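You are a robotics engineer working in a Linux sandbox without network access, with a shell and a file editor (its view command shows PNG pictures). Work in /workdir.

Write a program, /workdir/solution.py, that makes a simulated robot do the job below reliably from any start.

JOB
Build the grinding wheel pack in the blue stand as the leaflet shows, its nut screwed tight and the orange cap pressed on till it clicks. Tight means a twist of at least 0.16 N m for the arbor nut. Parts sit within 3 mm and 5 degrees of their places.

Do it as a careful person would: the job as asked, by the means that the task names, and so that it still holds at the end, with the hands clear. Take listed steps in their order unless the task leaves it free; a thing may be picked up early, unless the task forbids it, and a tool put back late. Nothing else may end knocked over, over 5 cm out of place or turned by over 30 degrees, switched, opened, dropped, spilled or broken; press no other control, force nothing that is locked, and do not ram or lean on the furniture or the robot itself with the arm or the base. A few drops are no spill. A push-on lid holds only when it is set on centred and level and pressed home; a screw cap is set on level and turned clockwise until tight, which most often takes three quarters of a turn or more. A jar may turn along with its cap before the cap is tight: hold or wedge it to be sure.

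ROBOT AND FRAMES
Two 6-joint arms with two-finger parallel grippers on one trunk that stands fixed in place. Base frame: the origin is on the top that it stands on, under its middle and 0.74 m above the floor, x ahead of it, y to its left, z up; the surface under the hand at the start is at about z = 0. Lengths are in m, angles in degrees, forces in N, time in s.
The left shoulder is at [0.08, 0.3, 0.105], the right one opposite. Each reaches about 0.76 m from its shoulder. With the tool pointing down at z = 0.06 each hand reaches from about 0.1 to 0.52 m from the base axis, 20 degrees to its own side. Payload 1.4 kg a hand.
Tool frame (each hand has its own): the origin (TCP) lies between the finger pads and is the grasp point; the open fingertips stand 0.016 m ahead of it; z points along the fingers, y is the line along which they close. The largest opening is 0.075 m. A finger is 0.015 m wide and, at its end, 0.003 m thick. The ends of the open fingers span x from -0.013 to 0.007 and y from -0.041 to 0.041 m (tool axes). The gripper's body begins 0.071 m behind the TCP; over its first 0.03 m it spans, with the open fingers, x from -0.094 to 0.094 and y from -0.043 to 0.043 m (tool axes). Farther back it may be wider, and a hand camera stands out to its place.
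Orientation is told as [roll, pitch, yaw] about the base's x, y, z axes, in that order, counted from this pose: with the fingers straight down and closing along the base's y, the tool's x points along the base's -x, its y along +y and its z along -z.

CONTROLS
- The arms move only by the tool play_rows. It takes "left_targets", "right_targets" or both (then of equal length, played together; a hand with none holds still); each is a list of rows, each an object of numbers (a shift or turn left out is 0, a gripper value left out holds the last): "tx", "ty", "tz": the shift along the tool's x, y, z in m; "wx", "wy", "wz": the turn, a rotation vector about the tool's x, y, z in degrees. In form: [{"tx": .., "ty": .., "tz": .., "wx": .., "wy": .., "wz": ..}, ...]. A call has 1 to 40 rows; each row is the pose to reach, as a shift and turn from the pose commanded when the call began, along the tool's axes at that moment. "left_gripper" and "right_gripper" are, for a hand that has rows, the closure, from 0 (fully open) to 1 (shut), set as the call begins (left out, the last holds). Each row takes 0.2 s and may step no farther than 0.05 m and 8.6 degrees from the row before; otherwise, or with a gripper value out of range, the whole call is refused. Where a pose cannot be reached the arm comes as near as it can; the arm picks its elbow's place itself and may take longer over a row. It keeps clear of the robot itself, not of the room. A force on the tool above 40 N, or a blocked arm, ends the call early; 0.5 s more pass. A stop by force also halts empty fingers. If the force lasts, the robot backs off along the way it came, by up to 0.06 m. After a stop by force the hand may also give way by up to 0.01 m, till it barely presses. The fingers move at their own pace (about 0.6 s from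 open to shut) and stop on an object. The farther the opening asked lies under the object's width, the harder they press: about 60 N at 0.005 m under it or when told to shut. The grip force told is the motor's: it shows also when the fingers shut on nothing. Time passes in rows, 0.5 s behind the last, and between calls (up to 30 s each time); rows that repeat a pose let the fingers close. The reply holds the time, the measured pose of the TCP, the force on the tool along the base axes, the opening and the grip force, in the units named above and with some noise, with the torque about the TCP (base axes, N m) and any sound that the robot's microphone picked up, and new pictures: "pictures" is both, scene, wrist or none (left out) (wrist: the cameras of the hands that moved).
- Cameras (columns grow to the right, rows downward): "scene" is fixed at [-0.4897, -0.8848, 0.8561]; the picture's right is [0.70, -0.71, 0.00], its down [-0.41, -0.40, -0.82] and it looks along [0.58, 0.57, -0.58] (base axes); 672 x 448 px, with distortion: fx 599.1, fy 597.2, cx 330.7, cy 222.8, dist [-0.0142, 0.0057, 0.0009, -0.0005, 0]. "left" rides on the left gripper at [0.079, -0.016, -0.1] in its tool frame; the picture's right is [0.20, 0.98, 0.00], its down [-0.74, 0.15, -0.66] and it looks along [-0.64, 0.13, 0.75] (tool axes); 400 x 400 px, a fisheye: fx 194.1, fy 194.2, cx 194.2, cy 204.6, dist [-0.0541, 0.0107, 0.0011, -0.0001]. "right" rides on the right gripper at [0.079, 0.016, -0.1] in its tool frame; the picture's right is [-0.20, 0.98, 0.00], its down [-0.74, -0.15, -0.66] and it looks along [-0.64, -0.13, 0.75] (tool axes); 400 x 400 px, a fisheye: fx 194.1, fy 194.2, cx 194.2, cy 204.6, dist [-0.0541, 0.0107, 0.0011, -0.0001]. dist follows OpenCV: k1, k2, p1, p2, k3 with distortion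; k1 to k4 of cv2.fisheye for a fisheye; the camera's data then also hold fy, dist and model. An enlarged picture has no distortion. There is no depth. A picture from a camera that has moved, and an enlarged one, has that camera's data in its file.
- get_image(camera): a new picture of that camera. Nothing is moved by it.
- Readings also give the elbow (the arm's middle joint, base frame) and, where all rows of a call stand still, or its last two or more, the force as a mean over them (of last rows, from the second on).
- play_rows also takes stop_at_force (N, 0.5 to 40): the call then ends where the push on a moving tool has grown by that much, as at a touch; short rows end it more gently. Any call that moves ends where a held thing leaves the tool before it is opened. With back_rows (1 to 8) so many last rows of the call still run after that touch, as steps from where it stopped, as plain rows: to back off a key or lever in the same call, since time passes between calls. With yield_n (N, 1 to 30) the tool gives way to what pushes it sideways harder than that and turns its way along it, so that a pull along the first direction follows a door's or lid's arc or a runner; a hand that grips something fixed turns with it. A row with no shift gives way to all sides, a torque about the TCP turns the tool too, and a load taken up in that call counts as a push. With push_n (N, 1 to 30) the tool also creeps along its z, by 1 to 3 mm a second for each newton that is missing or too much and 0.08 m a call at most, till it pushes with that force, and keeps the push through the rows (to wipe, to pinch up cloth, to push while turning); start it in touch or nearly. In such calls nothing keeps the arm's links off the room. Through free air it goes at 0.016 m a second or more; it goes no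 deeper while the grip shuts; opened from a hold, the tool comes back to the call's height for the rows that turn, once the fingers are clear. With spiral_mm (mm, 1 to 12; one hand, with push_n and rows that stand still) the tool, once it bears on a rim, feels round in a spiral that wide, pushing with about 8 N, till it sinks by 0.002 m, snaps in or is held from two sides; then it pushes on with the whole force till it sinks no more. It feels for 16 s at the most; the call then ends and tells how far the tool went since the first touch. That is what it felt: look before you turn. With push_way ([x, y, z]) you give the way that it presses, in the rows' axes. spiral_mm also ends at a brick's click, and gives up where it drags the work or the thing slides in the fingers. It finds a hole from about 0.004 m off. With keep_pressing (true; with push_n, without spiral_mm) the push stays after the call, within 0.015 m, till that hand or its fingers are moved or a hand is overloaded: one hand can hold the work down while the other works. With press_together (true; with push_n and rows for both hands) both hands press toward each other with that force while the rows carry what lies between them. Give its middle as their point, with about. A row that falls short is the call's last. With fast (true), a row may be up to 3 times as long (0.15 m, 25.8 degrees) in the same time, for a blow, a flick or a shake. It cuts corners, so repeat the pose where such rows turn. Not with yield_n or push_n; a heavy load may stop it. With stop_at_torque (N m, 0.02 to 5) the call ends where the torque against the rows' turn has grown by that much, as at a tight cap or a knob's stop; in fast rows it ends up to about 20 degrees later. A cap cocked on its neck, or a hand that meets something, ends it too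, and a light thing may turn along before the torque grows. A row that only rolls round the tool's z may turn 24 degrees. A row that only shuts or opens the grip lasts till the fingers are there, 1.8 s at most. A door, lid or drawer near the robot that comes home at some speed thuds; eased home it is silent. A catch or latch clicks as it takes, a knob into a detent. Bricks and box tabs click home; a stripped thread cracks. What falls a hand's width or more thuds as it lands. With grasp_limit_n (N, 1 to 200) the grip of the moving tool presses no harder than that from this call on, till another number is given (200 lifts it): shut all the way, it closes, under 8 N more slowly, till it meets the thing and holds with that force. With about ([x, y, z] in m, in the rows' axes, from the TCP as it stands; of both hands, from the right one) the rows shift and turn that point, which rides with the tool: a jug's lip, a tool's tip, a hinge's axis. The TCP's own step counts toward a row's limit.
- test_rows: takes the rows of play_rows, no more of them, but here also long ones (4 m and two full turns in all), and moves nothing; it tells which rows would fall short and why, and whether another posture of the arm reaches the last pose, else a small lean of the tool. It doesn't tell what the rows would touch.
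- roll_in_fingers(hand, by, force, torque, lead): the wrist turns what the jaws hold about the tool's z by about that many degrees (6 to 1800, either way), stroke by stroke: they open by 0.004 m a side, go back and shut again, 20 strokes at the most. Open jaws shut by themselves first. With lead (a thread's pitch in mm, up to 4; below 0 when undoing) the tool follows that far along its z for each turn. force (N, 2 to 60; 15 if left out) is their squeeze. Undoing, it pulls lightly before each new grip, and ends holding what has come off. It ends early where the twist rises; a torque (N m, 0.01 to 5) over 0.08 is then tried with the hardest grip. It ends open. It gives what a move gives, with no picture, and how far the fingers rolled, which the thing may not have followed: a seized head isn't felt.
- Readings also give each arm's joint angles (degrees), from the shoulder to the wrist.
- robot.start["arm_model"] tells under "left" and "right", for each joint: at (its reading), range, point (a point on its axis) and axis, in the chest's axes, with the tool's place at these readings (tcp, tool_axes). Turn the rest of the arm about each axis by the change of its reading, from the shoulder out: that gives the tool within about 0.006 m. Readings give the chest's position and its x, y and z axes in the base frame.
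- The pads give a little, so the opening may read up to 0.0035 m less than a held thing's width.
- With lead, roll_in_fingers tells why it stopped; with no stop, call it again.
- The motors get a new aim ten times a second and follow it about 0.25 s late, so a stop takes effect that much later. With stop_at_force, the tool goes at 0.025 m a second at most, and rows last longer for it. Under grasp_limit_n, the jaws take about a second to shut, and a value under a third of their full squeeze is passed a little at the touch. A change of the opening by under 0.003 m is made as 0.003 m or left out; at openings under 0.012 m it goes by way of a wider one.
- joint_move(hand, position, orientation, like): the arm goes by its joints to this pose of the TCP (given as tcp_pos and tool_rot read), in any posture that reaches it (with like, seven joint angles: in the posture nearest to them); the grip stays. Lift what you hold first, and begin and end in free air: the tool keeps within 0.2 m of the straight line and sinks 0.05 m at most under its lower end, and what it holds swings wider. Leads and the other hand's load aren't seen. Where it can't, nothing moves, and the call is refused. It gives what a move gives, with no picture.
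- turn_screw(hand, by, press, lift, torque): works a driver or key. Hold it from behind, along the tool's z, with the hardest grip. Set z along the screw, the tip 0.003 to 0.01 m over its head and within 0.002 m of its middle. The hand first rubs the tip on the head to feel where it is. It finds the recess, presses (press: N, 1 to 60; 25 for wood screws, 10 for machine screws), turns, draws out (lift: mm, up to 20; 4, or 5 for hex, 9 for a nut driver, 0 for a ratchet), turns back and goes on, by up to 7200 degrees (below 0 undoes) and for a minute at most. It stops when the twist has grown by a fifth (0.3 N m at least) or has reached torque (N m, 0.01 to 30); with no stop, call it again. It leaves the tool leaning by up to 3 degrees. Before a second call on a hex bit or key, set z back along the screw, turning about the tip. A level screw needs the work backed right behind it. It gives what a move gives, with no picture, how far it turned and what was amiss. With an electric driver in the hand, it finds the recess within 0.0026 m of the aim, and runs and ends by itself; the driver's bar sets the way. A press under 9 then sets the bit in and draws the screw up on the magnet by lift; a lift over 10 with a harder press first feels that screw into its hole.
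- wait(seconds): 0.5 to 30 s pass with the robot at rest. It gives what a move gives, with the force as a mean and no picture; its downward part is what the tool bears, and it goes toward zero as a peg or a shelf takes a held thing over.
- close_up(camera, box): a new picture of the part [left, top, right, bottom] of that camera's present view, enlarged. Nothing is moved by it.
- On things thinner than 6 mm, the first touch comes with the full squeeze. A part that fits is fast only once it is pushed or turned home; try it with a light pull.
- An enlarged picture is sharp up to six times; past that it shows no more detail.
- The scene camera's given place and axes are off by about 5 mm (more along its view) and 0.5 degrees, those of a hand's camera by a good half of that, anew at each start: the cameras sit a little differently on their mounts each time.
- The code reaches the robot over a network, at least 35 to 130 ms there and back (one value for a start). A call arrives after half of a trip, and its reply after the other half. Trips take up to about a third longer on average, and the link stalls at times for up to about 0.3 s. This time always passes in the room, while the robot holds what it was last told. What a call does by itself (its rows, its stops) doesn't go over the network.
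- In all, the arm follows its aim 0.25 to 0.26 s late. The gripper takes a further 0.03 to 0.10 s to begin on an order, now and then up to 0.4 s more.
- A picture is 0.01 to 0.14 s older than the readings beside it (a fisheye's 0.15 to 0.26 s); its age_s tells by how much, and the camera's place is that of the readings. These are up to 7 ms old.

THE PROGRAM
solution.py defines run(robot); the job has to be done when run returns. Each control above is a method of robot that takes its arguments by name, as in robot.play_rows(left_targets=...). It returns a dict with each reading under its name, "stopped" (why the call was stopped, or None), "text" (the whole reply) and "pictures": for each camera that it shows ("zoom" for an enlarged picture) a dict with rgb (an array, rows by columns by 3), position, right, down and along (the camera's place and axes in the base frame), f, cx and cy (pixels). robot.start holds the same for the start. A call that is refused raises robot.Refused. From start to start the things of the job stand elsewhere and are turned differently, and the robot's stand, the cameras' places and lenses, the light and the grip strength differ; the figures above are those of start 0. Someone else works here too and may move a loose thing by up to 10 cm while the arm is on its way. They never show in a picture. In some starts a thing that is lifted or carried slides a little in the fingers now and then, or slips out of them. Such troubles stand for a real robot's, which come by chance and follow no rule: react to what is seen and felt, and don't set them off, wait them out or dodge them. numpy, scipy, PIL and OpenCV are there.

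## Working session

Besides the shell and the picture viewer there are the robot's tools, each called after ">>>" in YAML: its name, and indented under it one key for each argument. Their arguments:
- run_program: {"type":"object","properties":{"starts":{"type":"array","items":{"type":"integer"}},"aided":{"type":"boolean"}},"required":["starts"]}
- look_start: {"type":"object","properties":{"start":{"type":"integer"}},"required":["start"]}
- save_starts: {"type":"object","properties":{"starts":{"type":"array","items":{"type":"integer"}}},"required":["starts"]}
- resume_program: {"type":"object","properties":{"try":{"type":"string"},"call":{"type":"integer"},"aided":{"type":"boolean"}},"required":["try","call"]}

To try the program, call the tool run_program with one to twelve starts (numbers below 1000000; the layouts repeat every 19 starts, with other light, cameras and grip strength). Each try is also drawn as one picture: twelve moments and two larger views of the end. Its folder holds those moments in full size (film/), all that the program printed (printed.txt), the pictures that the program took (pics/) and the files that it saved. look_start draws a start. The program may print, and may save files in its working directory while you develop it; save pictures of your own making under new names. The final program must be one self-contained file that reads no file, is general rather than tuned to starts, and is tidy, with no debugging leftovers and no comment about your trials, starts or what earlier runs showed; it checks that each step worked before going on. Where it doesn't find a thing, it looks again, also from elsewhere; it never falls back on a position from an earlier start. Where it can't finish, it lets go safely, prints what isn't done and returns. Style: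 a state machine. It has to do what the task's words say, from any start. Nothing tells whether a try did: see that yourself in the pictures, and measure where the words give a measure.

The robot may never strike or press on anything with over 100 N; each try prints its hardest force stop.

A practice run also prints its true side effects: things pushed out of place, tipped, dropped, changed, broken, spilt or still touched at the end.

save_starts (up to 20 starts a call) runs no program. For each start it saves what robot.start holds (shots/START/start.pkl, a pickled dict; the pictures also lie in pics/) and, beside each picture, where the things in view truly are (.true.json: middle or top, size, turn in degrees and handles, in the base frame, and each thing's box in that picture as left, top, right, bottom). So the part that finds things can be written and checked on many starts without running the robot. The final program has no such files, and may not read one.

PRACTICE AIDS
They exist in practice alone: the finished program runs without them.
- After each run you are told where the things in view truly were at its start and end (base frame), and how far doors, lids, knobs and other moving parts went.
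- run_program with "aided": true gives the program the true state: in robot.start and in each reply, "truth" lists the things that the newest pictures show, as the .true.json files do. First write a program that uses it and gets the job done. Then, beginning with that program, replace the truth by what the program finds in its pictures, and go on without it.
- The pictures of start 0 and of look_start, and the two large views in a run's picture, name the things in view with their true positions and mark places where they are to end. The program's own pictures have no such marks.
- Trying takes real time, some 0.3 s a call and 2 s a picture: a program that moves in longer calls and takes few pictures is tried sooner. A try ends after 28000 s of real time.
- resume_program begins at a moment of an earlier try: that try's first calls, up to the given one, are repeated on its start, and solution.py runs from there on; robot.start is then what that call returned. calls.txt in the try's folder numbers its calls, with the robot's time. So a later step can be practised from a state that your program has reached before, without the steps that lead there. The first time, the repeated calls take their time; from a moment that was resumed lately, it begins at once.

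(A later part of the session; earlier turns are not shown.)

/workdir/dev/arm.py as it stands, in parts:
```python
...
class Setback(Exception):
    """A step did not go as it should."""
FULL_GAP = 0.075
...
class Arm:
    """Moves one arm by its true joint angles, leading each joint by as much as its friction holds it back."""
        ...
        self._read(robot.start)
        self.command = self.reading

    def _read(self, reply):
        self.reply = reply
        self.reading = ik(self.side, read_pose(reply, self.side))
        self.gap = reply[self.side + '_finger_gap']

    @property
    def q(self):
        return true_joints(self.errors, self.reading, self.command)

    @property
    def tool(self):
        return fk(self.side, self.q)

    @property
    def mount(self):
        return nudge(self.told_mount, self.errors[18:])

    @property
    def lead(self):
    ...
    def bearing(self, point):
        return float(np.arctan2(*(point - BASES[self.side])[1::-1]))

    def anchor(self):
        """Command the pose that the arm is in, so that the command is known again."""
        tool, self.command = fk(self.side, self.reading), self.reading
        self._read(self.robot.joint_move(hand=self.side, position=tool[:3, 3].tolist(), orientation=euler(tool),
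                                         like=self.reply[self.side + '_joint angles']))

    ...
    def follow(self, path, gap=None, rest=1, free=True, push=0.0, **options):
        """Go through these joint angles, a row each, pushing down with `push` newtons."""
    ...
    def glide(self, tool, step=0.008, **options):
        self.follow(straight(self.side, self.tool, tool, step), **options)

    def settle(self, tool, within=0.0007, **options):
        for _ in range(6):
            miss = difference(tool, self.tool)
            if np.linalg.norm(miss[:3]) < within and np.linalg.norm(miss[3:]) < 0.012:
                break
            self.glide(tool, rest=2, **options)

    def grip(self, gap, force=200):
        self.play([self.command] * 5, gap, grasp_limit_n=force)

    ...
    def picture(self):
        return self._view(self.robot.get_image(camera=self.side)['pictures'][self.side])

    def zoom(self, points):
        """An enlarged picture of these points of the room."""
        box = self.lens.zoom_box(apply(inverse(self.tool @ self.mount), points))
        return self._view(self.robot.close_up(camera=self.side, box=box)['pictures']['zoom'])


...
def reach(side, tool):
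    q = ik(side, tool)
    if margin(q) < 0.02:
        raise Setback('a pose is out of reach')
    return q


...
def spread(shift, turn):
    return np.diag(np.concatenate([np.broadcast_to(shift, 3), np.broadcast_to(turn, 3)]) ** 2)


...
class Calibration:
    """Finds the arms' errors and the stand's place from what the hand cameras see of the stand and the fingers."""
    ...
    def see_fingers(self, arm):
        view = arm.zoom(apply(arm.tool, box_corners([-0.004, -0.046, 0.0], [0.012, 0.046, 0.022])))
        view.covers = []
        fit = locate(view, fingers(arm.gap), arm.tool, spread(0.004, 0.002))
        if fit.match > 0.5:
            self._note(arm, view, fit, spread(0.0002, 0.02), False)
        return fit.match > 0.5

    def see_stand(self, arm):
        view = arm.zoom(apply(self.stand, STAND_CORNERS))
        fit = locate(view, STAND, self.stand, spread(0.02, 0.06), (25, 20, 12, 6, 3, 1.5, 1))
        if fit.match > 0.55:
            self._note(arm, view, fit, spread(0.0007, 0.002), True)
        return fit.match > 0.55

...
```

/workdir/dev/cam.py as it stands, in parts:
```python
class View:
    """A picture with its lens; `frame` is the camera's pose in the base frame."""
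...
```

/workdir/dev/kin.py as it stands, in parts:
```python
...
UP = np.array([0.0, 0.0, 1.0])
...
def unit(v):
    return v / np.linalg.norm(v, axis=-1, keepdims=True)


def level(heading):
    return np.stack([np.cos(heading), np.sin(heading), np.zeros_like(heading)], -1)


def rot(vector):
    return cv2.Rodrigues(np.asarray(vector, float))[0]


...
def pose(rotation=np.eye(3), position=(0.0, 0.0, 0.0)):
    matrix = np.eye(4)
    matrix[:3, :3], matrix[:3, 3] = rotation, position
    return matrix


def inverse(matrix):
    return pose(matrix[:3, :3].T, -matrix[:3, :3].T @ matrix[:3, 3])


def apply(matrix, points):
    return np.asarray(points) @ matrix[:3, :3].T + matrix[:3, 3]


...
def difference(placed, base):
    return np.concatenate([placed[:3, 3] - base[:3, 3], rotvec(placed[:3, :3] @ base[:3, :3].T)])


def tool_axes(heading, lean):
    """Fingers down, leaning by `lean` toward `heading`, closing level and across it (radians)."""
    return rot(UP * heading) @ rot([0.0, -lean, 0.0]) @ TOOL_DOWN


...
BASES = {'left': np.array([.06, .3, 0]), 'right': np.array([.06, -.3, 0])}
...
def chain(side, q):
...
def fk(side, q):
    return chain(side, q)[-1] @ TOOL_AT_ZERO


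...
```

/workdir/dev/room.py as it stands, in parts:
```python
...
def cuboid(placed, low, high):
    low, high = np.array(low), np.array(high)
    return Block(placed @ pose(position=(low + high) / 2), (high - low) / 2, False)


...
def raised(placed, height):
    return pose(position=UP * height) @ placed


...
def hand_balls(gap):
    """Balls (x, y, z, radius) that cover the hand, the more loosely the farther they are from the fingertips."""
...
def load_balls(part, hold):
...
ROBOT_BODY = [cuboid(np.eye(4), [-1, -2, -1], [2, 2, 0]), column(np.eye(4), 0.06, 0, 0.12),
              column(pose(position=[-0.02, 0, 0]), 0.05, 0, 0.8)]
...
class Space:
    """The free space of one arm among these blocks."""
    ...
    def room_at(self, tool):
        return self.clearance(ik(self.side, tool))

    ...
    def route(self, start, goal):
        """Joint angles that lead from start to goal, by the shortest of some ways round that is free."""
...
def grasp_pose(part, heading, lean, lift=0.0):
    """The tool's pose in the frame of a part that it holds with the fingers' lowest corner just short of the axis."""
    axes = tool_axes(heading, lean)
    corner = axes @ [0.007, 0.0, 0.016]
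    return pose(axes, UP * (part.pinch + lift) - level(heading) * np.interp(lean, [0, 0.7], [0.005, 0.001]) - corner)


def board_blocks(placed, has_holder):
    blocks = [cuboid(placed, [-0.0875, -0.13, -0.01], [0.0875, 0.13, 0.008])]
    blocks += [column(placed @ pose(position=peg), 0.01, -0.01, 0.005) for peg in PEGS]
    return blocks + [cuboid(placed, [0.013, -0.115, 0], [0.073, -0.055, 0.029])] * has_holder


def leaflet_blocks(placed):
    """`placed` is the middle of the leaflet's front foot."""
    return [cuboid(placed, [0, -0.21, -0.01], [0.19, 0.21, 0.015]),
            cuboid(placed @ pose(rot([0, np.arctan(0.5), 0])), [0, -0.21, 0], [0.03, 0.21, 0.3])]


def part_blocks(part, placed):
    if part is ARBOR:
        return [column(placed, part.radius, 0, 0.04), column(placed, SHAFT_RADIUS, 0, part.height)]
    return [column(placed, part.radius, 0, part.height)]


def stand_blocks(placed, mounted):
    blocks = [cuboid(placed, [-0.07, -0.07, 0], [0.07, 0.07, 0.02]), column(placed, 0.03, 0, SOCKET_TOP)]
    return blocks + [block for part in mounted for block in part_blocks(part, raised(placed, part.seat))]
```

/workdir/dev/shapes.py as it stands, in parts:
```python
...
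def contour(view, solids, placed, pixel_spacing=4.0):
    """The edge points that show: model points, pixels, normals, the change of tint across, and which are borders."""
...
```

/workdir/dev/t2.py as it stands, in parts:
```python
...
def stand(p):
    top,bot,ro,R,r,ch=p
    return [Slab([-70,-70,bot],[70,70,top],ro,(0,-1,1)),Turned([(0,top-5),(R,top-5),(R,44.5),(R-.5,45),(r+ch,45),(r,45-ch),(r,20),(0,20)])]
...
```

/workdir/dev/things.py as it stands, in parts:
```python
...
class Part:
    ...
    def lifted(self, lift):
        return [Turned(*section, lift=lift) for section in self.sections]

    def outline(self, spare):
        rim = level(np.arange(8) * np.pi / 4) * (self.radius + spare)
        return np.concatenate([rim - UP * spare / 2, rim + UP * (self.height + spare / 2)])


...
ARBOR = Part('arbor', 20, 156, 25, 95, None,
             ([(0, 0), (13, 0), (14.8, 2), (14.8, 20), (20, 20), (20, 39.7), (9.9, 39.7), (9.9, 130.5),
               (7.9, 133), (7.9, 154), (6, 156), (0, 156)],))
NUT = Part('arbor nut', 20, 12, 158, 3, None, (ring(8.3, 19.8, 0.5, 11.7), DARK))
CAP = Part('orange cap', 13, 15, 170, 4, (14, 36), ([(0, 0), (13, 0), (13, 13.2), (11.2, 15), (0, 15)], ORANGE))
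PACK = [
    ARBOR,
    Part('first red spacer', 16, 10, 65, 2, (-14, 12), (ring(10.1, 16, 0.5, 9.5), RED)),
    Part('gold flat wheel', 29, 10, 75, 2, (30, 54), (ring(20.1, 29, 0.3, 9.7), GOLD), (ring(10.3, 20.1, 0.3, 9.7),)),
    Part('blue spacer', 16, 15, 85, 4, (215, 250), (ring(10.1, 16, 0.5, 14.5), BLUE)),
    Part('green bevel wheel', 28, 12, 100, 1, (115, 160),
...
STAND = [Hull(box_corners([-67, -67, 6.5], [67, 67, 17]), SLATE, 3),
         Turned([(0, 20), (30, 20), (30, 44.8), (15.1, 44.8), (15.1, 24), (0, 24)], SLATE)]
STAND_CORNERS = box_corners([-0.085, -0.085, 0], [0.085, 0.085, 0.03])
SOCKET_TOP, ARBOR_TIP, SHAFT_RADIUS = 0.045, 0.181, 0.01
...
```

```bash
cd /workdir/dev; python - <<'EOF'
k=open('kin.py').read()
k=k.replace("def tool_axes(",'''def swing(source, target):
    """The least turn that takes one unit vector to another."""
    across = np.cross(source, target) + [1e-9, 0.0, 0.0]
    return rot(unit(across) * np.arctan2(np.linalg.norm(across), source @ target))


def unspun(placed):
    return pose(swing(UP, placed[:3, 2]), placed[:3, 3])


def tool_axes(''')
open('kin.py','w').write(k)
a=open('arm.py').read()
a=a.replace("    def anchor(self):",'''    def carrying(self, target, turn=0.0):
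        """The tool's pose that puts the held part at `target`, the hand turned by `turn` from straight outward."""
        axis = self.hold[:3, 2]
        axes = tool_axes(self.bearing(target[:3, 3]) + turn, np.arctan2(-axis[0], -axis[2]))
        axes = swing(axes @ axis, target[:3, 2]) @ axes
        return pose(axes, target[:3, 3] - axes @ self.hold[:3, 3])

    def anchor(self):''')
a=a.replace("    @property\n    def mount(self):",'''    @property
    def load(self):
        return self.tool @ self.hold

    @property
    def mount(self):''')
open('arm.py','w').write(a)
EOF
cat > job.py <<'EOF'


# ---------------------------------------------------------------- the job

State = enum.Enum('State', 'SURVEY PICK PASS_ON ALIGN INSERT SLIDE SCREW PRESS CHECK RECOVER FINISH')
Grasp = collections.namedtuple('Grasp', 'arm heading lean lift mounts')
HOVER = 0.012


class Job:
    def __init__(self, robot):
        self.robot = robot
        self.arms = [Arm(robot, side) for side in BASES]
        self.arm = self.arms[1]
        self.stand, self.furniture, self.lying, self.mounted = None, [], {}, []

    @property
    def part(self):
        return PACK[len(self.mounted)]

    def space(self, arm, gap=None, without=None):
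        blocks = ROBOT_BODY + self.furniture + (stand_blocks(self.stand, self.mounted) if self.stand is not None else [])
        blocks += [block for part, placed in self.lying.items() if part is not without for block in part_blocks(part, placed)]
        other = self.arms[arm is self.arms[0]]
        blocks.append(cuboid(other.tool, [-0.1, -0.05, -0.22], [0.1, 0.05, 0.016]))
        blocks.append(cuboid(chain(other.side, other.q)[2], [-0.03, -0.06, 0.32], [0.31, 0.06, 0.47]))
        hand = hand_balls(arm.gap if gap is None else gap)
        if arm.part:
            hand = np.concatenate([hand, load_balls(arm.part, arm.hold)])
        return Space(arm.side, blocks, hand)

    def travel(self, arm, tool, gap=None):
        arm.follow(self.space(arm, gap).route(arm.q, reach(arm.side, tool)), gap, rest=2)

    def park(self, arm):
        heading = np.sign(BASES[arm.side][1]) * 0.35
        self.travel(arm, pose(tool_axes(heading, 0.5), BASES[arm.side] + level(heading) * 0.23 + UP * 0.25))

    def entry(self, part):
        return raised(self.stand, (SOCKET_TOP if part is ARBOR else ARBOR_TIP) + HOVER)

    def leans(self, arm, part):
        """The leans with which this arm can bring the part over the stand."""
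        space, above = self.space(arm, 2 * part.radius), raised(self.entry(part), 0.008)
        most = 26 if part in (NUT, CAP) else 42
        return [lean for lean in range(10, most + 1, 2)
                if space.room_at(unspun(above) @ grasp_pose(part, arm.bearing(above[:3, 3]), np.radians(lean))) > 0]

    def plan_grasp(self, part, placed, arms):
        liked = {NUT: 10, CAP: 10, PACK[1]: 38, PACK[2]: 36}.get(part, 30)
        options = []
        for arm in arms:
            space, mounting = self.space(arm, open_gap(part), part), self.leans(arm, part)
            for lean, turn, lift in itertools.product({*range(-18, 43, 6), *mounting[:1]}, range(-110, 111, 10), (0, 0.002)):
                cost = abs(lean - liked) + 0.25 * abs(turn) + 5000 * lift + 60 * (lean not in mounting)
                cost += 40 * np.linalg.norm(placed[:3, 3] - BASES[arm.side])
                heading = arm.bearing(placed[:3, 3]) + np.radians(turn)
                options.append((cost, space, Grasp(arm, heading, np.radians(lean), lift, lean in mounting)))
        least, best = np.inf, None
        for cost, space, grasp in sorted(options, key=lambda option: option[0]):
            if cost >= least:
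                break
            tool = placed @ grasp_pose(part, *grasp[1:4])
            if min(space.room_at(tool) + 0.002, space.room_at(approach(part, placed, tool)) - 0.005) > 0:
                room = min(space.room_at(pose(position=0.004 * placed[:3, :3] @ way) @ tool) for way in level(np.arange(4) * np.pi / 2))
                cost += min(80, 15000 * max(0.0, 0.0005 - room))
                if cost < least:
                    least, best = cost, grasp
        if best is None:
            raise Setback(f'no hand can get at the {part.name}')
        return best

    def look_at(self, arm, part, guess, doubt):
        view = arm.zoom(apply(guess, part.outline(0.006 + 2 * np.sqrt(doubt[0, 0]))))
        fit = locate(view, part.solids, guess, doubt)
        if fit.match < 0.4:
            raise Setback(f'the {part.name} is not where it was expected')
        return unspun(fit.placed)

    def look_at_load(self):
        arm = self.arm
        arm.hold = inverse(arm.tool) @ self.look_at(arm, arm.part, arm.load, spread(0.003, 0.08))

    def pack_solids(self):
        return STAND + [solid for part in self.mounted for solid in part.lifted(part.seat)]

    def look_at_stand(self):
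        view = self.arm.zoom(apply(self.stand, STAND_CORNERS))
        fit = locate(view, self.pack_solids(), self.stand, spread(0.005, [0.005, 0.005, 0.03]), (12, 6, 3, 1.5, 1))
        if fit.match < 0.4:
            raise Setback('the stand is not where it was')
        return fit.placed

    def pick(self):
        part = self.part
        grasp = self.plan_grasp(part, self.lying[part], self.arms)
        if grasp.arm is not self.arm:
            self.park(self.arm)
        arm = self.arm = grasp.arm
        placed = self.lying[part]
        self.travel(arm, approach(part, placed, placed @ grasp_pose(part, *grasp[1:4])), open_gap(part))
        placed = self.lying[part] = self.look_at(arm, part, placed, spread(0.005, 0.01 if part is ARBOR else 0.3))
        grasp = self.plan_grasp(part, placed, [arm])
        tool = placed @ grasp_pose(part, *grasp[1:4])
        self.travel(arm, approach(part, placed, tool))
        arm.glide(pose(position=0.004 * placed[:3, 2]) @ tool, rest=2)
        placed = self.lying[part] = self.look_at(arm, part, placed, spread(0.003, 0.01 if part is ARBOR else 0.05))
        tool = placed @ grasp_pose(part, *grasp[1:4])
        arm.settle(tool, 0.001, free=False)
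        arm.grip(0.0)
        if not -0.005 < arm.gap - grip_width(part) < 0.002:
            raise Setback(f'the fingers missed the {part.name}')
        arm.part, arm.hold = part, inverse(arm.tool) @ self.lying.pop(part)
        arm.glide(raised(tool, 0.045 if part is ARBOR else 0.025), free=False)
        self.look_at_load()
        return State.ALIGN if grasp.mounts else State.PASS_ON

    def align(self):
        arm, part = self.arm, self.part
        self.travel(arm, arm.carrying(raised(self.entry(part), 0.006)))
        arm.settle(arm.carrying(self.entry(part)), 0.002)
        self.axis = self.look_at_stand()
        self.look_at_load()
        return {ARBOR: State.INSERT, NUT: State.SCREW, CAP: State.PRESS}.get(part, State.SLIDE)

    def on_axis(self, height, turn=0.0):
        return self.arm.carrying(self.axis @ pose(position=UP * height), turn)

    @property
    def load_height(self):
        return (inverse(self.axis) @ self.arm.load)[2, 3]

    def let_go(self):
        arm = self.arm
        arm.grip(open_gap(arm.part))
        arm.part = None

    def insert(self):
        arm = self.arm
        arm.settle(self.on_axis(SOCKET_TOP + 0.004))
        arm.glide(self.on_axis(ARBOR.seat - 0.004), 0.002, rest=3, free=False)
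        self.let_go()
        return State.CHECK

    def slide(self):
        arm, part = self.arm, self.part
        arm.settle(self.on_axis(ARBOR_TIP + 0.004), 0.001)
        arm.glide(self.on_axis(ARBOR_TIP - 0.016), 0.003, rest=2, free=False)
        if self.load_height > ARBOR_TIP - 0.009:
            arm.glide(self.on_axis(ARBOR_TIP + HOVER))
            return State.ALIGN
        lowest = ARBOR_TIP + 0.012 - (0.071 + arm.hold[2, 3]) / -arm.hold[2, 2]
        arm.glide(self.on_axis(max(part.seat + 0.001, lowest)), 0.004, rest=2, free=False)
        self.let_go()
        return State.CHECK

    def check(self):
        arm, part = self.arm, self.part
        arm.glide(self.on_axis(ARBOR_TIP + 0.018 - part.pinch), 0.012, rest=2)
        self.mounted.append(part)
        return State.PICK if len(self.mounted) < len(PACK) else State.FINISH


def grip_width(part):
    return 2 * (SHAFT_RADIUS if part is ARBOR else part.radius)


def open_gap(part):
    return min(FULL_GAP, grip_width(part) + (0.03 if part is ARBOR else 0.014))


def approach(part, placed, tool):
    return pose(position=placed[:3, 2] * (part.height - part.pinch + 0.025)) @ tool


def run(robot):
    job, state = Job(robot), State.SURVEY
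    while state is not State.FINISH:
        state = getattr(job, state.name.lower())()
EOF
cat > debug.py <<'EOF'


# ===== DEBUG LAYER =====
import pickle, time, traceback, functools as _ft
np.set_printoptions(precision=1, suppress=True, linewidth=200)
_U=np.array([1e3]*3+[57.3]*3); _LOG=open('log.txt','w'); _IMS=[]; _FITS=[]; _G={'n':0,'truth':{},'t':0}
def _p(*a): print('[%d %.0fs]'%(_G['n'],_G['t']),*a,file=_LOG,flush=True)
class _Robot:
    def __init__(s,r): s.r=r; s.start=r.start; s.Refused=r.Refused; s._see(r.start)
    def _see(s,o):
        if o.get('truth'):
            names={t['name'] for t in o['truth']}
            for n in names:
                new=[t for t in o['truth'] if t['name']==n]
                _G['truth'][n]=new+[t for t in _G['truth'].get(n,[]) if all(t['centre']!=u['centre'] for u in new)][:(2 if n=='red spacer' else 1)-len(new)]
    def __getattr__(s,name):
        def call(**k):
            o=getattr(s.r,name)(**k); _G['n']+=1; _G['t']=o.get('time_s',_G['t']); s._see(o)
            extra=[l for l in o['text'].split('\n') if l and not l.startswith(('left_','right_','chest','time_s','truth')) and 'joints allow' not in l and 'icture' not in l]
            if extra and name not in ('close_up','get_image'): _p('   TEXT',name,extra)
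            return o
        return call
def _draw(view,solids,placed,label):
    img=(255*(view.rgb/255)**.7).astype('uint8')
    try:
        _,at,n,_,o=contour(view,solids,placed,7)
        for a,oo in zip(at,o): cv2.circle(img,tuple(int(v*16) for v in a),12,(255,0,255) if oo else (0,255,255),-1,cv2.LINE_AA,4)
    except Exception: pass
    img=cv2.resize(img,(400,400)); cv2.putText(img,label,(4,18),0,.55,(0,0,0),3); cv2.putText(img,label,(4,18),0,.55,(255,255,0),1)
    return img
_TN={'arbor':'grinding arbor','orange cap':'thread cap','first red spacer':'red spacer','second red spacer':'red spacer'}
_locate=locate
def locate(view,solids,guess,doubt,*a,**k):
    f=_locate(view,solids,guess,doubt,*a,**k)
    part=[p for p in PACK if p.solids is solids]; name=part[0].name if part else 'stand' if solids[0] is STAND[0] else 'other'
    s=''
    if part and _G['truth'].get(_TN.get(name,name)):
        c=apply(f.placed,UP*part[0].height/2); t=min(_G['truth'][_TN.get(name,name)],key=lambda t:np.linalg.norm(t['centre']-c))
        s='| vs truth %s tilt %s'%((c-t['centre'])*1000,t['tilt'])
    _p('  fit#%d'%len(_IMS),name,'m %.2f'%f.match,'at',f.placed[:3,3]*1000,'tilt %.1f'%np.degrees(np.arccos(np.clip(f.placed[2,2],-1,1))),'moved',difference(f.placed,guess)*_U,s)
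    _IMS.append(cv2.imencode('.jpg',_draw(view,solids,inverse(view.frame)@f.placed,'%d %s %.2f'%(len(_IMS),name,f.match))[...,::-1],[1,88])[1])
    _FITS.append(dict(name=name,n=getattr(view,'_n',0),frame=view.frame,guess=guess,doubt=doubt,fit=tuple(f),a=a))
    return f
_vi=View.__init__
def _vinit(s,p): _vi(s,p); s._n=_G['n']
View.__init__=_vinit
_follow=Arm.follow
def _fol(s,path,gap=None,**k):
    _follow(s,path,gap,**k); r=s.reply
    _p('    move',s.side[0],len(path),'miss',difference(s.tool,fk(s.side,path[-1]))*_U,'lead',np.degrees(s.lead),'F',np.array(r.get(s.side+'_mean force',r[s.side+'_ft_force'])),'T',r[s.side+'_wrist_torque'],'z %.1f'%(s.tool[2,3]*1000))
Arm.follow=_fol
_grip=Arm.grip
def _gr(s,*a,**k): _grip(s,*a,**k); _p('    grip',a,'gap %.1f'%(s.gap*1000),s.reply[s.side+'_gripper_force'])
Arm.grip=_gr
def _wrap(name):
    f=getattr(Job,name)
    def g(s,*a,**k):
        _G['job']=s; _p('==',name,s.part.name if len(s.mounted)<len(PACK) else '')
        try: return f(s,*a,**k)
        except Setback as e: _p('!! SETBACK',e); print('setback',_G['n'],name,s.part.name if len(s.mounted)<len(PACK) else '',':',e); raise
    setattr(Job,name,g)
for _s in State:
    if hasattr(Job,_s.name.lower()): _wrap(_s.name.lower())
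_pg=Job.plan_grasp
def _plan(s,*a,**k):
    g=_pg(s,*a,**k)
    if g: _p('  grasp',g.arm.side,'turn %.0f lean %.0f lift %s'%(np.degrees(g.heading-g.arm.bearing(a[1][:3,3])),np.degrees(g.lean),g.lift),g.mounts)
    return g
Job.plan_grasp=_plan
_run=run
def run(robot):
    t=time.process_time()
    try: _run(_Robot(robot))
    except Exception: print(traceback.format_exc()[-700:])
    finally:
        pickle.dump((_IMS,_FITS),open('fits.pkl','wb')); print('calls',_G['n'],'cpu %.0f'%(time.process_time()-t))
EOF
cat > shim.py <<'EOF'

def _survey(s):
    for arm in s.arms:
        arm.glide(pose(tool_axes(0,.35),arm.tool[:3,3]+UP*.11),.02,rest=2,free=False); arm.anchor()
    for arm in s.arms: s.park(arm); arm.picture()
    s.robot.get_image(camera='scene')
    T=_G['truth']; P=lambda t:pose(rot(UP*np.radians(t['yaw']+90)),[*t['centre'][:2],0])
    s.furniture=leaflet_blocks(P(T['leaflet'][0])@pose(position=[-.096,0,0]))+board_blocks(P(T['wheel board'][0]),False)+board_blocks(P(T['spacer board'][0]),True)
    C=Calibration(s.arms,P(T['arbor stand'][0]))
    for arm in s.arms:
        C.see_fingers(arm)
        b=arm.bearing(C.stand[:3,3]); r=np.linalg.norm(C.stand[:3,3]-BASES[arm.side])
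        for db,out,z,turn,lean in ((.25,.22,.21,-.5,.4),(-.2,.25,.21,.5,.35),(0,.2,.2,0,.22),(0,r-.06,.22,0,.75),(0,r-.01,.2,0,.7 if r>.48 else .5)):
            t=pose(tool_axes(b+turn,lean),BASES[arm.side]+level(b+db)*out+UP*z)
            if s.space(arm).room_at(t)>.005: s.travel(arm,t); C.see_stand(arm)
        C.see_fingers(arm); arm.picture(); s.park(arm)
    s.stand=C.stand
    for arm in s.arms: _p(arm.side,np.degrees(arm.errors[:6]),arm.errors[18:]*_U)
    _p('stand vs truth',difference(C.stand,P(T['arbor stand'][0]))*_U)
    for part in PACK:
        t=T[_TN.get(part.name,part.name)][-1 if 'second' in part.name else 0]
        s.lying[part]=pose(position=np.array(t['centre'])-UP*part.height/2)
    return State.PICK
Job.survey=_survey
EOF
cat > build.sh <<'EOF'
#!/bin/sh
cd /workdir/dev
cat kin.py cam.py shapes.py things.py arm.py room.py $( [ -f see.py ] && echo see.py ) job.py "$@" > ../solution.py
python -c "import ast;ast.parse(open('../solution.py').read())"
EOF
cat > ../fits.py <<'EOF'
import sys,pickle,cv2,numpy as np,glob
d=sorted(glob.glob(f'/workdir/runs/{sys.argv[1]}'))[-1]; I,F=pickle.load(open(d+'/fits.pkl','rb'))
idx=[]
for a in sys.argv[2:]:
    if '-' in a: x,y=a.split('-'); idx+=range(int(x),min(int(y)+1,len(I)))
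    else: idx.append(int(a))
n=len(idx); cols=min(n,4) if n<=12 else 6 if n<=30 else 8; s=400 if n<=12 else 300 if n<=30 else 230
W=np.zeros((s*((n+cols-1)//cols),s*cols,3),'uint8')
for k,i in enumerate(idx): W[k//cols*s:k//cols*s+s,k%cols*s:k%cols*s+s]=cv2.resize(cv2.imdecode(I[i],1),(s,s),interpolation=cv2.INTER_AREA)
cv2.imwrite('/tmp/a.png',W); print(d,len(I))
EOF
chmod +x build.sh; ./build.sh debug.py shim.py
```

```text
(no output)
```

>>> run_program:
  starts: [3]
  aided: true

```text
start 3: the program ran to its end; ended at 108 s after 76 calls; force stops 0; side effects: none; picture: runs/008_start3/film.png
truly, at the start (base frame, m): arbor stand middle [0.266, 0.132, 0.023], turned -90.0 degrees; grinding arbor middle [0.363, -0.195, 0.087], turned -90.0 degrees; red spacer middle [0.241, -0.14, 0.013], turned 16.0 degrees; gold flat wheel middle [0.254, 0.256, 0.013], turned 78.0 degrees; blue spacer middle [0.404, 0.06, 0.008], turned -7.0 degrees; green bevel wheel middle [0.363, 0.455, 0.014], turned -90.0 degrees; red spacer middle [0.415, -0.121, 0.01], turned 169.0 degrees; purple cup wheel middle [0.171, 0.345, 0.009], turned -14.0 degrees; yellow spacer middle [0.454, -0.186, 0.011], turned 42.0 degrees; brass washer middle [0.4, 0.379, 0.012], turned -17.0 degrees; arbor nut middle [0.457, 0.463, 0.006], turned 55.0 degrees; thread cap middle [0.071, -0.126, 0.008], turned 157.0 degrees; wheel board middle [0.32, 0.37, 0.007], turned -90.0 degrees; spacer board middle [0.32, -0.11, 0.015], turned -90.0 degrees; leaflet middle [0.578, 0.103, 0.133], turned -96.0 degrees; duster middle [0.286, 0.642, 0.023], its own corners [[0.331, 0.68, 0.001], [0.387, 0.584, 0.002], [0.283, 0.656, 0.058], [0.262, 0.745, 0.001]], 23% lying open
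truly, at the end (base frame, m): arbor stand middle [0.266, 0.132, 0.023], turned -90.0 degrees; grinding arbor middle [0.265, 0.132, 0.103], turned -44.0 degrees; red spacer middle [0.238, -0.14, 0.013], turned 15.0 degrees; gold flat wheel middle [0.254, 0.256, 0.013], turned 78.0 degrees; blue spacer middle [0.404, 0.06, 0.008], turned -7.0 degrees; green bevel wheel middle [0.363, 0.455, 0.014], turned -90.0 degrees; red spacer middle [0.414, -0.122, 0.01], turned 172.0 degrees; purple cup wheel middle [0.171, 0.345, 0.009], turned -14.0 degrees; yellow spacer middle [0.454, -0.186, 0.011], turned 42.0 degrees; brass washer middle [0.4, 0.379, 0.012], turned -17.0 degrees; arbor nut middle [0.457, 0.463, 0.006], turned 55.0 degrees; thread cap middle [0.071, -0.126, 0.008], turned 157.0 degrees; spacer board middle [0.317, -0.111, 0.015], turned -91.0 degrees; wheel board middle [0.32, 0.37, 0.007], turned -90.0 degrees; duster middle [0.286, 0.642, 0.023], its own corners [[0.331, 0.68, 0.001], [0.387, 0.584, 0.002], [0.283, 0.656, 0.058], [0.262, 0.745, 0.001]], 23% lying open; leaflet middle [0.578, 0.103, 0.133], turned -96.0 degrees
setback 76 pick first red spacer : a pose was out of reach
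, in settle
    self.glide(tool, rest=2, **options)
    ~~~~~~~~~~^^^^^^^^^^^^^^^^^^^^^^^^^
  File "solution.py", line 542, in glide
    self.follow(straight(self.side, self.tool, tool, step), **options)
    ~~~~~~~~~~~^^^^^^^^^^^^^^^^^^^^^^^^^^^^^^^^^^^^^^^^^^^^^^^^^^^^^^^
  File "solution.py", line 1019, in _fol
    _follow(s,path,gap,**k); r=s.reply
    ~~~~~~~^^^^^^^^^^^^^^^^
  File "solution.py", line 537, in follow
    self.play(commands + commands[-1:] * rest, gap, **options)
    ~~~~~~~~~^^^^^^^^^^^^^^^^^^^^^^^^^^^^^^^^^^^^^^^^^^^^^^^^^
  File "solution.py", line 529, in play
    raise Setback(reply['stopped'] or 'a pose was out of reach')
<run_path>.Setback: a pose was out of reach

calls 76 cpu 5
```

```bash
cd /workdir; cut -c1-230 runs/008_start3/log.txt; python fits.py 008* 0-30
```

```text
[1 2s]     move l 6 miss [ 3.1 -0.4 -2.1 -0.2  0.3  0. ] lead [-0.7 -1.6 -0.8  1.3 -1.2 -0.8] F [ 0.9  1.4 -2.5] T [-0.05, -0.09, -0.1] z 219.4
[3 5s]     move r 6 miss [ 3.5  1.6 -0.7  0.1 -0.4  0.2] lead [ 0.4 -1.1 -1.2 -0.7  1.1  0.8] F [-0.7 -1.1 -3.2] T [0.09, 0.05, 0.08] z 227.4
[5 8s]     move l 6 miss [-1.8  0.9  0.2  0.1  0.3  0.2] lead [ 0.4 -0.7  1.1 -1.6  1.2  0.7] F [ 2.9 -1.   4.8] T [-0.01, 0.15, 0.12] z 250.2
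[7 10s]     move r 6 miss [-1.2 -0.3 -0.3 -0.   0.  -0.1] lead [-0.5 -0.5  0.8 -1.3 -1.  -0.8] F [2.8 0.6 4.6] T [-0.03, 0.12, -0.11] z 249.7
[10 10s]   fit#0 other m 0.74 at [272.3 377.8 249.4] tilt 151.5 moved [-1.9 -1.9 -0.8  0.1  0.  -0. ] 
[11 16s]     move l 18 miss [-0.1 -0.3 -0.8  0.4  0.2  0. ] lead [-0.3  0.6  1.1  1.2  1.5  1.1] F [-0.1  1.   1.6] T [0.01, -0.16, 0.07] z 209.2
[12 16s]   fit#1 stand m 0.88 at [261.9 132.9  -4.2] tilt 1.2 moved [-4.1  0.9 -4.2 -0.4  1.1  2.8] 
[13 19s]     move l 12 miss [ 0.5 -0.2  1.2 -0.6 -0.1 -0.3] lead [-0.7  1.1 -1.4 -1.1 -1.4 -1.3] F [-1.4  4.8 -4. ] T [0.07, 0.13, -0.1] z 211.2
[14 19s]   fit#2 stand m 0.93 at [268.3 128.9   1.1] tilt 1.8 moved [ 1.6 -5.6  1.1 -1.3 -1.3  0.6] 
[15 22s]     move l 6 miss [-0.4 -0.6 -2.2  0.   0.6 -0.2] lead [ 0.4 -1.   0.8  1.3  0.9  0.8] F [ 1.5 -3.9  3.2] T [-0.05, -0.14, 0.1] z 197.8
[16 22s]   fit#3 stand m 0.86 at [262.1 133.9  -0.3] tilt 0.4 moved [ 0.2 -0.3 -0.3 -0.3 -0.1 -0.1] 
[17 25s]     move l 6 miss [-1.2  3.8  1.7 -0.1 -0.2  0.8] lead [ 0.  -0.2  1.  -1.9 -0.9 -0.8] F [ 0.7 -0.5  3.5] T [0.08, 0.12, -0.07] z 221.7
[18 25s]   fit#4 stand m 0.89 at [263.1 134.1   1. ] tilt 0.3 moved [ 1.6  0.1  1.  -0.3  0.1  0.4] 
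[19 27s]     move l 3 miss [ 0.3 -2.3  0.6 -0.2 -0.1 -0.2] lead [-0.3  0.7 -1.1  1.4  1.   0.9] F [-1.9  1.6 -4.8] T [-0.08, -0.11, 0.09] z 200.6
[20 27s]   fit#5 stand m 0.95 at [260.9 133.2   0.1] tilt 0.3 moved [-0.3 -1.2  0.1 -0.3  0.2 -0.1] 
[21 27s]   fit#6 other m 0.74 at [258.3 136.7 200.7] tilt 151.2 moved [-0.2  0.2  0.2  0.2 -0.2 -0. ] 
[23 31s]     move l 12 miss [ 2.   0.4 -1.6  0.3  0.6  0.1] lead [ 0.7 -1.1 -1.1  1.4  0.8 -0.8] F [ 1.1 -0.8 -3.8] T [0.1, -0.07, 0.01] z 248.4
[24 31s]   fit#7 other m 0.64 at [ 284.3 -383.3  247.9] tilt 151.4 moved [ 9.4 -4.2 -1.8 -0.1  0.   0. ] 
[25 35s]     move r 13 miss [-0.7  0.9  0.6  0.   0.2  0.1] lead [0.5 0.6 1.2 1.2 1.2 0.8] F [ 1.1 -0.3  2.5] T [0.07, 0.1, 0.07] z 210.6
[26 35s]   fit#8 stand m 0.89 at [272.9 103.8 -11. ] tilt 2.2 moved [ 11.7 -30.6 -11.   -2.1   0.7  -1.7] 
[27 38s]     move r 12 miss [ 0.4 -0.9  0.7  0.1 -0.4 -0. ] lead [-0.5  1.1 -1.5  1.3 -1.2 -0.7] F [-4.  -1.8 -4.8] T [-0.02, -0.11, -0.04] z 210.7
[28 38s]   fit#9 stand m 0.86 at [263.2 131.5  -3. ] tilt 1.2 moved [ 0.7 -3.3 -3.   0.6  1.1  0.6] 
[29 41s]     move r 6 miss [-0.5 -0.2 -1.5 -0.3  0.4  0.1] lead [ 0.7 -0.8  0.9  1.2  1.4  1. ] F [3.1 2.9 3.8] T [0.1, 0.04, 0.09] z 198.5
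[30 41s]   fit#10 stand m 0.89 at [262.4 130.1   0.6] tilt 0.4 moved [ 0.6 -2.1  0.6  0.   0.4  0.5] 
[31 44s]     move r 8 miss [-9.1  3.3  0.   0.6  0.8 -0.3] lead [-0.7  1.3 -2.  -0.9  0.9 -0.9] F [-2.8 -4.7 -3.8] T [-0.06, 0.13, -0.02] z 220.0
[32 44s]   fit#11 stand m 0.93 at [259.4 132.9  -3.8] tilt 0.7 moved [-3.3  0.5 -3.8  0.2  0.7  0.1] 
[33 46s]     move r 3 miss [ 0.8  0.9  1.3  0.3 -0.3 -0. ] lead [-0.5  1.1 -1.6  1.4 -1.3 -0.7] F [-4.5 -7.3 -6.4] T [0.08, -0.1, -0.1] z 201.3
[34 46s]   fit#12 stand m 0.92 at [262.5 130.7   0.3] tilt 0.3 moved [-0.5 -1.3  0.3  0.1  0.3  0.3] 
[35 46s]   fit#13 other m 0.74 at [253.1 122.8 204.4] tilt 150.9 moved [-4.7 -3.6  3.1 -0.1 -0.2  0.1] 
[37 53s]     move r 22 miss [-0.5  0.9 -0.6  0.1  0.1  0.3] lead [-0.6 -0.7  0.8  1.3 -1.1 -0.6] F [3.4 0.3 4.5] T [-0.1, -0.08, -0.03] z 249.4
[37 53s] left [ 0.7  0.1 -0.8  0.8  0.6  2.6] [-2.6  0.8  0.5 -0.2  0.   0. ]
[37 53s] right [ 1.4  0.1 -0.8 -2.4 -0.2 -2.1] [ 5.1  0.3 -2.8  0.5  0.4  0. ]
[37 53s] stand vs truth [-1.9  2.4  0.   0.   0.   1.5]
[37 53s] == pick arbor
[37 53s]   grasp right turn 0 lean 30 lift 0 True
[38 56s]     move r 8 miss [-1.2  0.3 -1.1  0.5  0.7  0.5] lead [ 0.3  0.9  0.9 -1.5  1.1  0.7] F [ 0.3 -0.9  2.9] T [0.04, 0.14, 0.09] z 206.2
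[39 56s]   fit#14 arbor m 0.60 at [ 369.7 -188.3    5.5] tilt 0.4 moved [ 6.7  6.7 -3.5 -0.2 -0.3  0. ] | vs truth [ 6.3  7.  -3.5] tilt 0
[39 56s]   grasp right turn 0 lean 30 lift 0 True
[40 57s]     move r 1 miss [-1.6 -3.1 -3.8 -0.2  1.1 -0. ] lead [ 0.8  0.7 -0.8 -1.9  1.5  0.9] F [-3.4 -2.5 -2.9] T [0.03, 0.11, 0.1] z 200.0
[41 60s]     move r 10 miss [ 1.6  0.8 -3.2 -0.4  0.2 -0.1] lead [ 0.3 -1.   0.9 -1.3  0.9  0.6] F [5.5 0.2 2.8] T [-0.02, 0.15, 0.04] z 118.6
[42 60s]   fit#15 arbor m 0.52 at [ 369.6 -187.9    5.2] tilt 0.5 moved [-0.1  0.4 -0.3 -0.2  0.  -0. ] | vs truth [ 6.2  7.6 -3.8] tilt 0
[43 61s]     move r 1 miss [ 0.4  1.5 -1.2 -0.2  0.3  0.2] lead [ 0.1 -1.2  1.2 -1.5 -0.9  0.1] F [5.2 0.6 2.6] T [-0.12, 0.1, -0.01] z 116.3
[44 62s]     move r 1 miss [ 0.5  1.  -1.3 -0.2  0.3 -0. ] lead [-0.8 -1.2  1.1 -1.5 -1.3 -0.6] F [4.3 2.5 2.9] T [-0.08, 0.08, -0.07] z 116.2
[45 64s]     move r 1 miss [ 0.5  0.9 -1.3 -0.2  0.3 -0.1] lead [-0.7 -1.2  1.1 -1.5 -1.3 -0.8] F [4.  2.6 2.1] T [-0.09, 0.11, -0.05] z 116.2
[46 65s]     move r 1 miss [ 0.4  0.7 -1.4 -0.2  0.3 -0.1] lead [-0.7 -1.1  1.1 -1.5 -1.3 -0.8] F [4.1 2.5 2.1] T [-0.07, 0.05, -0.14] z 116.1
[47 66s]     move r 1 miss [ 0.3  0.8 -1.5 -0.2  0.3 -0.1] lead [-0.7 -1.1  1.  -1.5 -1.3 -0.8] F [3.6 2.3 2.3] T [-0.07, 0.06, -0.09] z 116.0
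[48 67s]     move r 1 miss [ 0.3  0.6 -1.6 -0.2  0.3 -0.1] lead [-0.7 -1.1  1.  -1.5 -1.3 -0.8] F [3.8 2.8 2.2] T [-0.1, 0.09, -0.1] z 115.9
[49 69s]     grip (0.0,) gap 19.2 58.1
[50 71s]     move r 6 miss [-10.7  -4.4  -9.5  -1.    3.   -0. ] lead [-0.1  0.  -2.7 -0.7 -1.  -0.6] F [-5.6 -0.9 -9.1] T [-0.02, -0.09, -0.1] z 153.1
[51 71s]   fit#16 arbor m 0.64 at [ 350.5 -194.5   42.2] tilt 4.8 moved [-2.4 -0.8 -0.2 -0.9  1.8 -0. ] | vs truth [ 7.3  6.4 -3.1] tilt 3
[51 71s] == align arbor
[52 75s]     move r 13 miss [ -8.   -7.4 -14.7  -3.1   2.    0.6] lead [ 0.1  0.2 -3.  -0.4 -0.6 -0.7] F [-4.6 -8.1 -9.7] T [0.07, -0.05, -0.07] z 159.2
[53 76s]     move r 2 miss [ -4.6  -6.4 -11.8  -2.7   1.8   0.2] lead [-0.6 -1.7  0.7 -3.4  1.5 -0.7] F [2.5 6.9 3.8] T [-0.12, 0.21, -0.02] z 156.1
[54 78s]     move r 2 miss [ -1.6  -4.8 -10.8  -2.3   1.2   0.1] lead [-0.4 -2.3 -1.7 -3.6  1.5 -0.6] F [-0.8 -0.3 -5.6] T [-0.12, 0.14, -0.03] z 157.1
[55 79s]     move r 2 miss [-1.5 -2.5 -9.4 -1.9  0.7  0.1] lead [ 0.1 -2.9 -2.2 -3.8  1.2  0.6] F [-0.3 -1.8 -7.4] T [-0.1, 0.13, 0.11] z 158.5
[56 81s]     move r 2 miss [ 0.6 -1.7 -8.2 -1.3  0.5 -0.1] lead [-0.4 -3.3 -2.4 -3.7 -0.7  0.8] F [-0.8 -0.  -7.8] T [-0.14, 0.03, 0.02] z 159.7
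[57 82s]     move r 2 miss [ 0.3  1.1 -4.6 -0.5  0.3 -0. ] lead [ 0.1 -3.7 -2.1 -3.6 -0.8  0.7] F [ 0.8  0.6 -7.3] T [-0.22, -0.02, 0.02] z 163.3
[58 83s]     move r 1 miss [ 0.3  0.7 -3.  -0.3  0.2 -0.1] lead [ 0.1 -3.8 -0.3 -3.6 -0.  -0.2] F [ 5.5 10.4  0.4] T [-0.13, 0.05, 0.0] z 164.9
[59 83s]   fit#17 stand m 0.76 at [262.1 135.6   0.9] tilt 0.4 moved [-2.   1.3  0.9  0.4  0.3  0.1] 
[60 83s]   fit#18 arbor m 0.70 at [264.1 134.3  54.1] tilt 0.2 moved [ 0.1 -0.2  0.1  0.1 -0.2 -0. ] | vs truth [-1.9  3.6  1.1] tilt 1
[60 83s] == insert arbor
[61 85s]     move r 1 miss [-0.7 -3.1 -4.  -0.9  0.3 -0. ] lead [-0.4 -3.7  0.3 -4.  -0.9 -0.6] F [ 4.4 10.5  0.1] T [-0.18, 0.04, -0.05] z 156.6
[62 86s]     move r 1 miss [-0.3 -1.1 -2.3 -0.4  0.2 -0. ] lead [ 0.  -3.8 -2.5 -3.9 -0.9  0.3] F [ 0.6  1.6 -7.2] T [-0.16, 0.01, -0.07] z 158.3
[63 87s]     move r 1 miss [ 0.4  1.9  3.3  0.5 -0.2  0. ] lead [ 0.1 -3.8 -1.8 -3.9 -0.9  0.3] F [-0.6 -1.  -8.4] T [-0.11, 0.01, -0.04] z 163.9
[64 88s]     move r 1 miss [ 0.2 -1.8 -3.1 -0.5  0.2 -0.1] lead [-0.3 -3.7 -0.1 -3.4 -0.8 -0.1] F [ 4.5  9.6 -0.3] T [-0.15, 0.0, -0.07] z 157.5
[65 89s]     move r 1 miss [-0.8 -0.2 -0.8 -0.1  0.  -0. ] lead [-0.  -3.5 -2.3 -2.5 -1.   0.5] F [-0.1 -0.7 -8.2] T [-0.07, -0.08, 0.02] z 159.8
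[66 91s]     move r 1 miss [ 0.7 -0.7 -0.7 -0.1 -0.  -0.2] lead [-0.4 -3.  -2.3 -1.9 -1.  -0.3] F [-1.1 -1.1 -8.3] T [-0.01, -0.08, -0.02] z 159.9
[67 95s]     move r 14 miss [-0.1  0.2  4.3  0.2 -0.3  0.2] lead [-0.  -3.5  0.7 -4.3 -1.1 -0.4] F [4.5 9.2 0.6] T [-0.2, 0.09, -0.06] z 136.9
[68 96s]     grip (0.05,) gap 50.2 0.1
[68 96s] == check arbor
[69 99s]     move r 6 miss [ 2.2  2.4 14.   2.2 -1.2 -0. ] lead [-0.3  1.  -0.7  1.   0.6  0.8] F [-5.1 -9.3 -7.8] T [0.11, -0.05, 0.03] z 229.6
[69 99s] == pick first red spacer
[69 99s]   grasp right turn 0 lean 36 lift 0 True
[70 103s]     move r 14 miss [11.5 10.5 21.5  3.9 -4.7  0.1] lead [-0.6 -1.2  1.1 -1.3  1.1  0.8] F [1.7 3.  2.4] T [-0.05, 0.11, 0.09] z 81.6
[71 103s]   fit#19 first red spacer m 0.90 at [ 242.6 -135.9    4.8] tilt 0.3 moved [ 1.6  4.1 -3.2  0.1 -0.3 -0. ] | vs truth [ 4.5  4.  -3.2] tilt 0
[71 103s]   grasp right turn 0 lean 36 lift 0.002 True
[72 104s]     move r 2 miss [ 3.5  0.9  1.7  0.2 -0.6 -0.6] lead [ 0.2  0.6  0.9  1.4 -0.2  0.6] F [ 0.8 -0.6  2.5] T [0.07, -0.1, 0.08] z 60.5
[73 106s]     move r 4 miss [ 5.3  4.4  4.8  1.4 -1.3 -0.5] lead [ 0.1  0.9  1.  -1.7 -1.2 -1. ] F [-0.  -0.6  3.5] T [-0.1, 0.04, -0.08] z 34.7
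[74 106s]   fit#20 first red spacer m 0.88 at [ 240.4 -135.6    5.8] tilt 0.2 moved [-2.1  0.4  1.   0.1  0.1  0. ] | vs truth [ 2.4  4.4 -2.2] tilt 0
[75 107s]    TEXT play_rows ["right hand out of reach, approached as far as the arm can: row 2 (row 2: the arm would meet the robot's body; short by 0.007 m and 1.0 degrees)"]
[76 108s] !! SETBACK a pose was out of reach
/workdir/runs/008_start3 21
```

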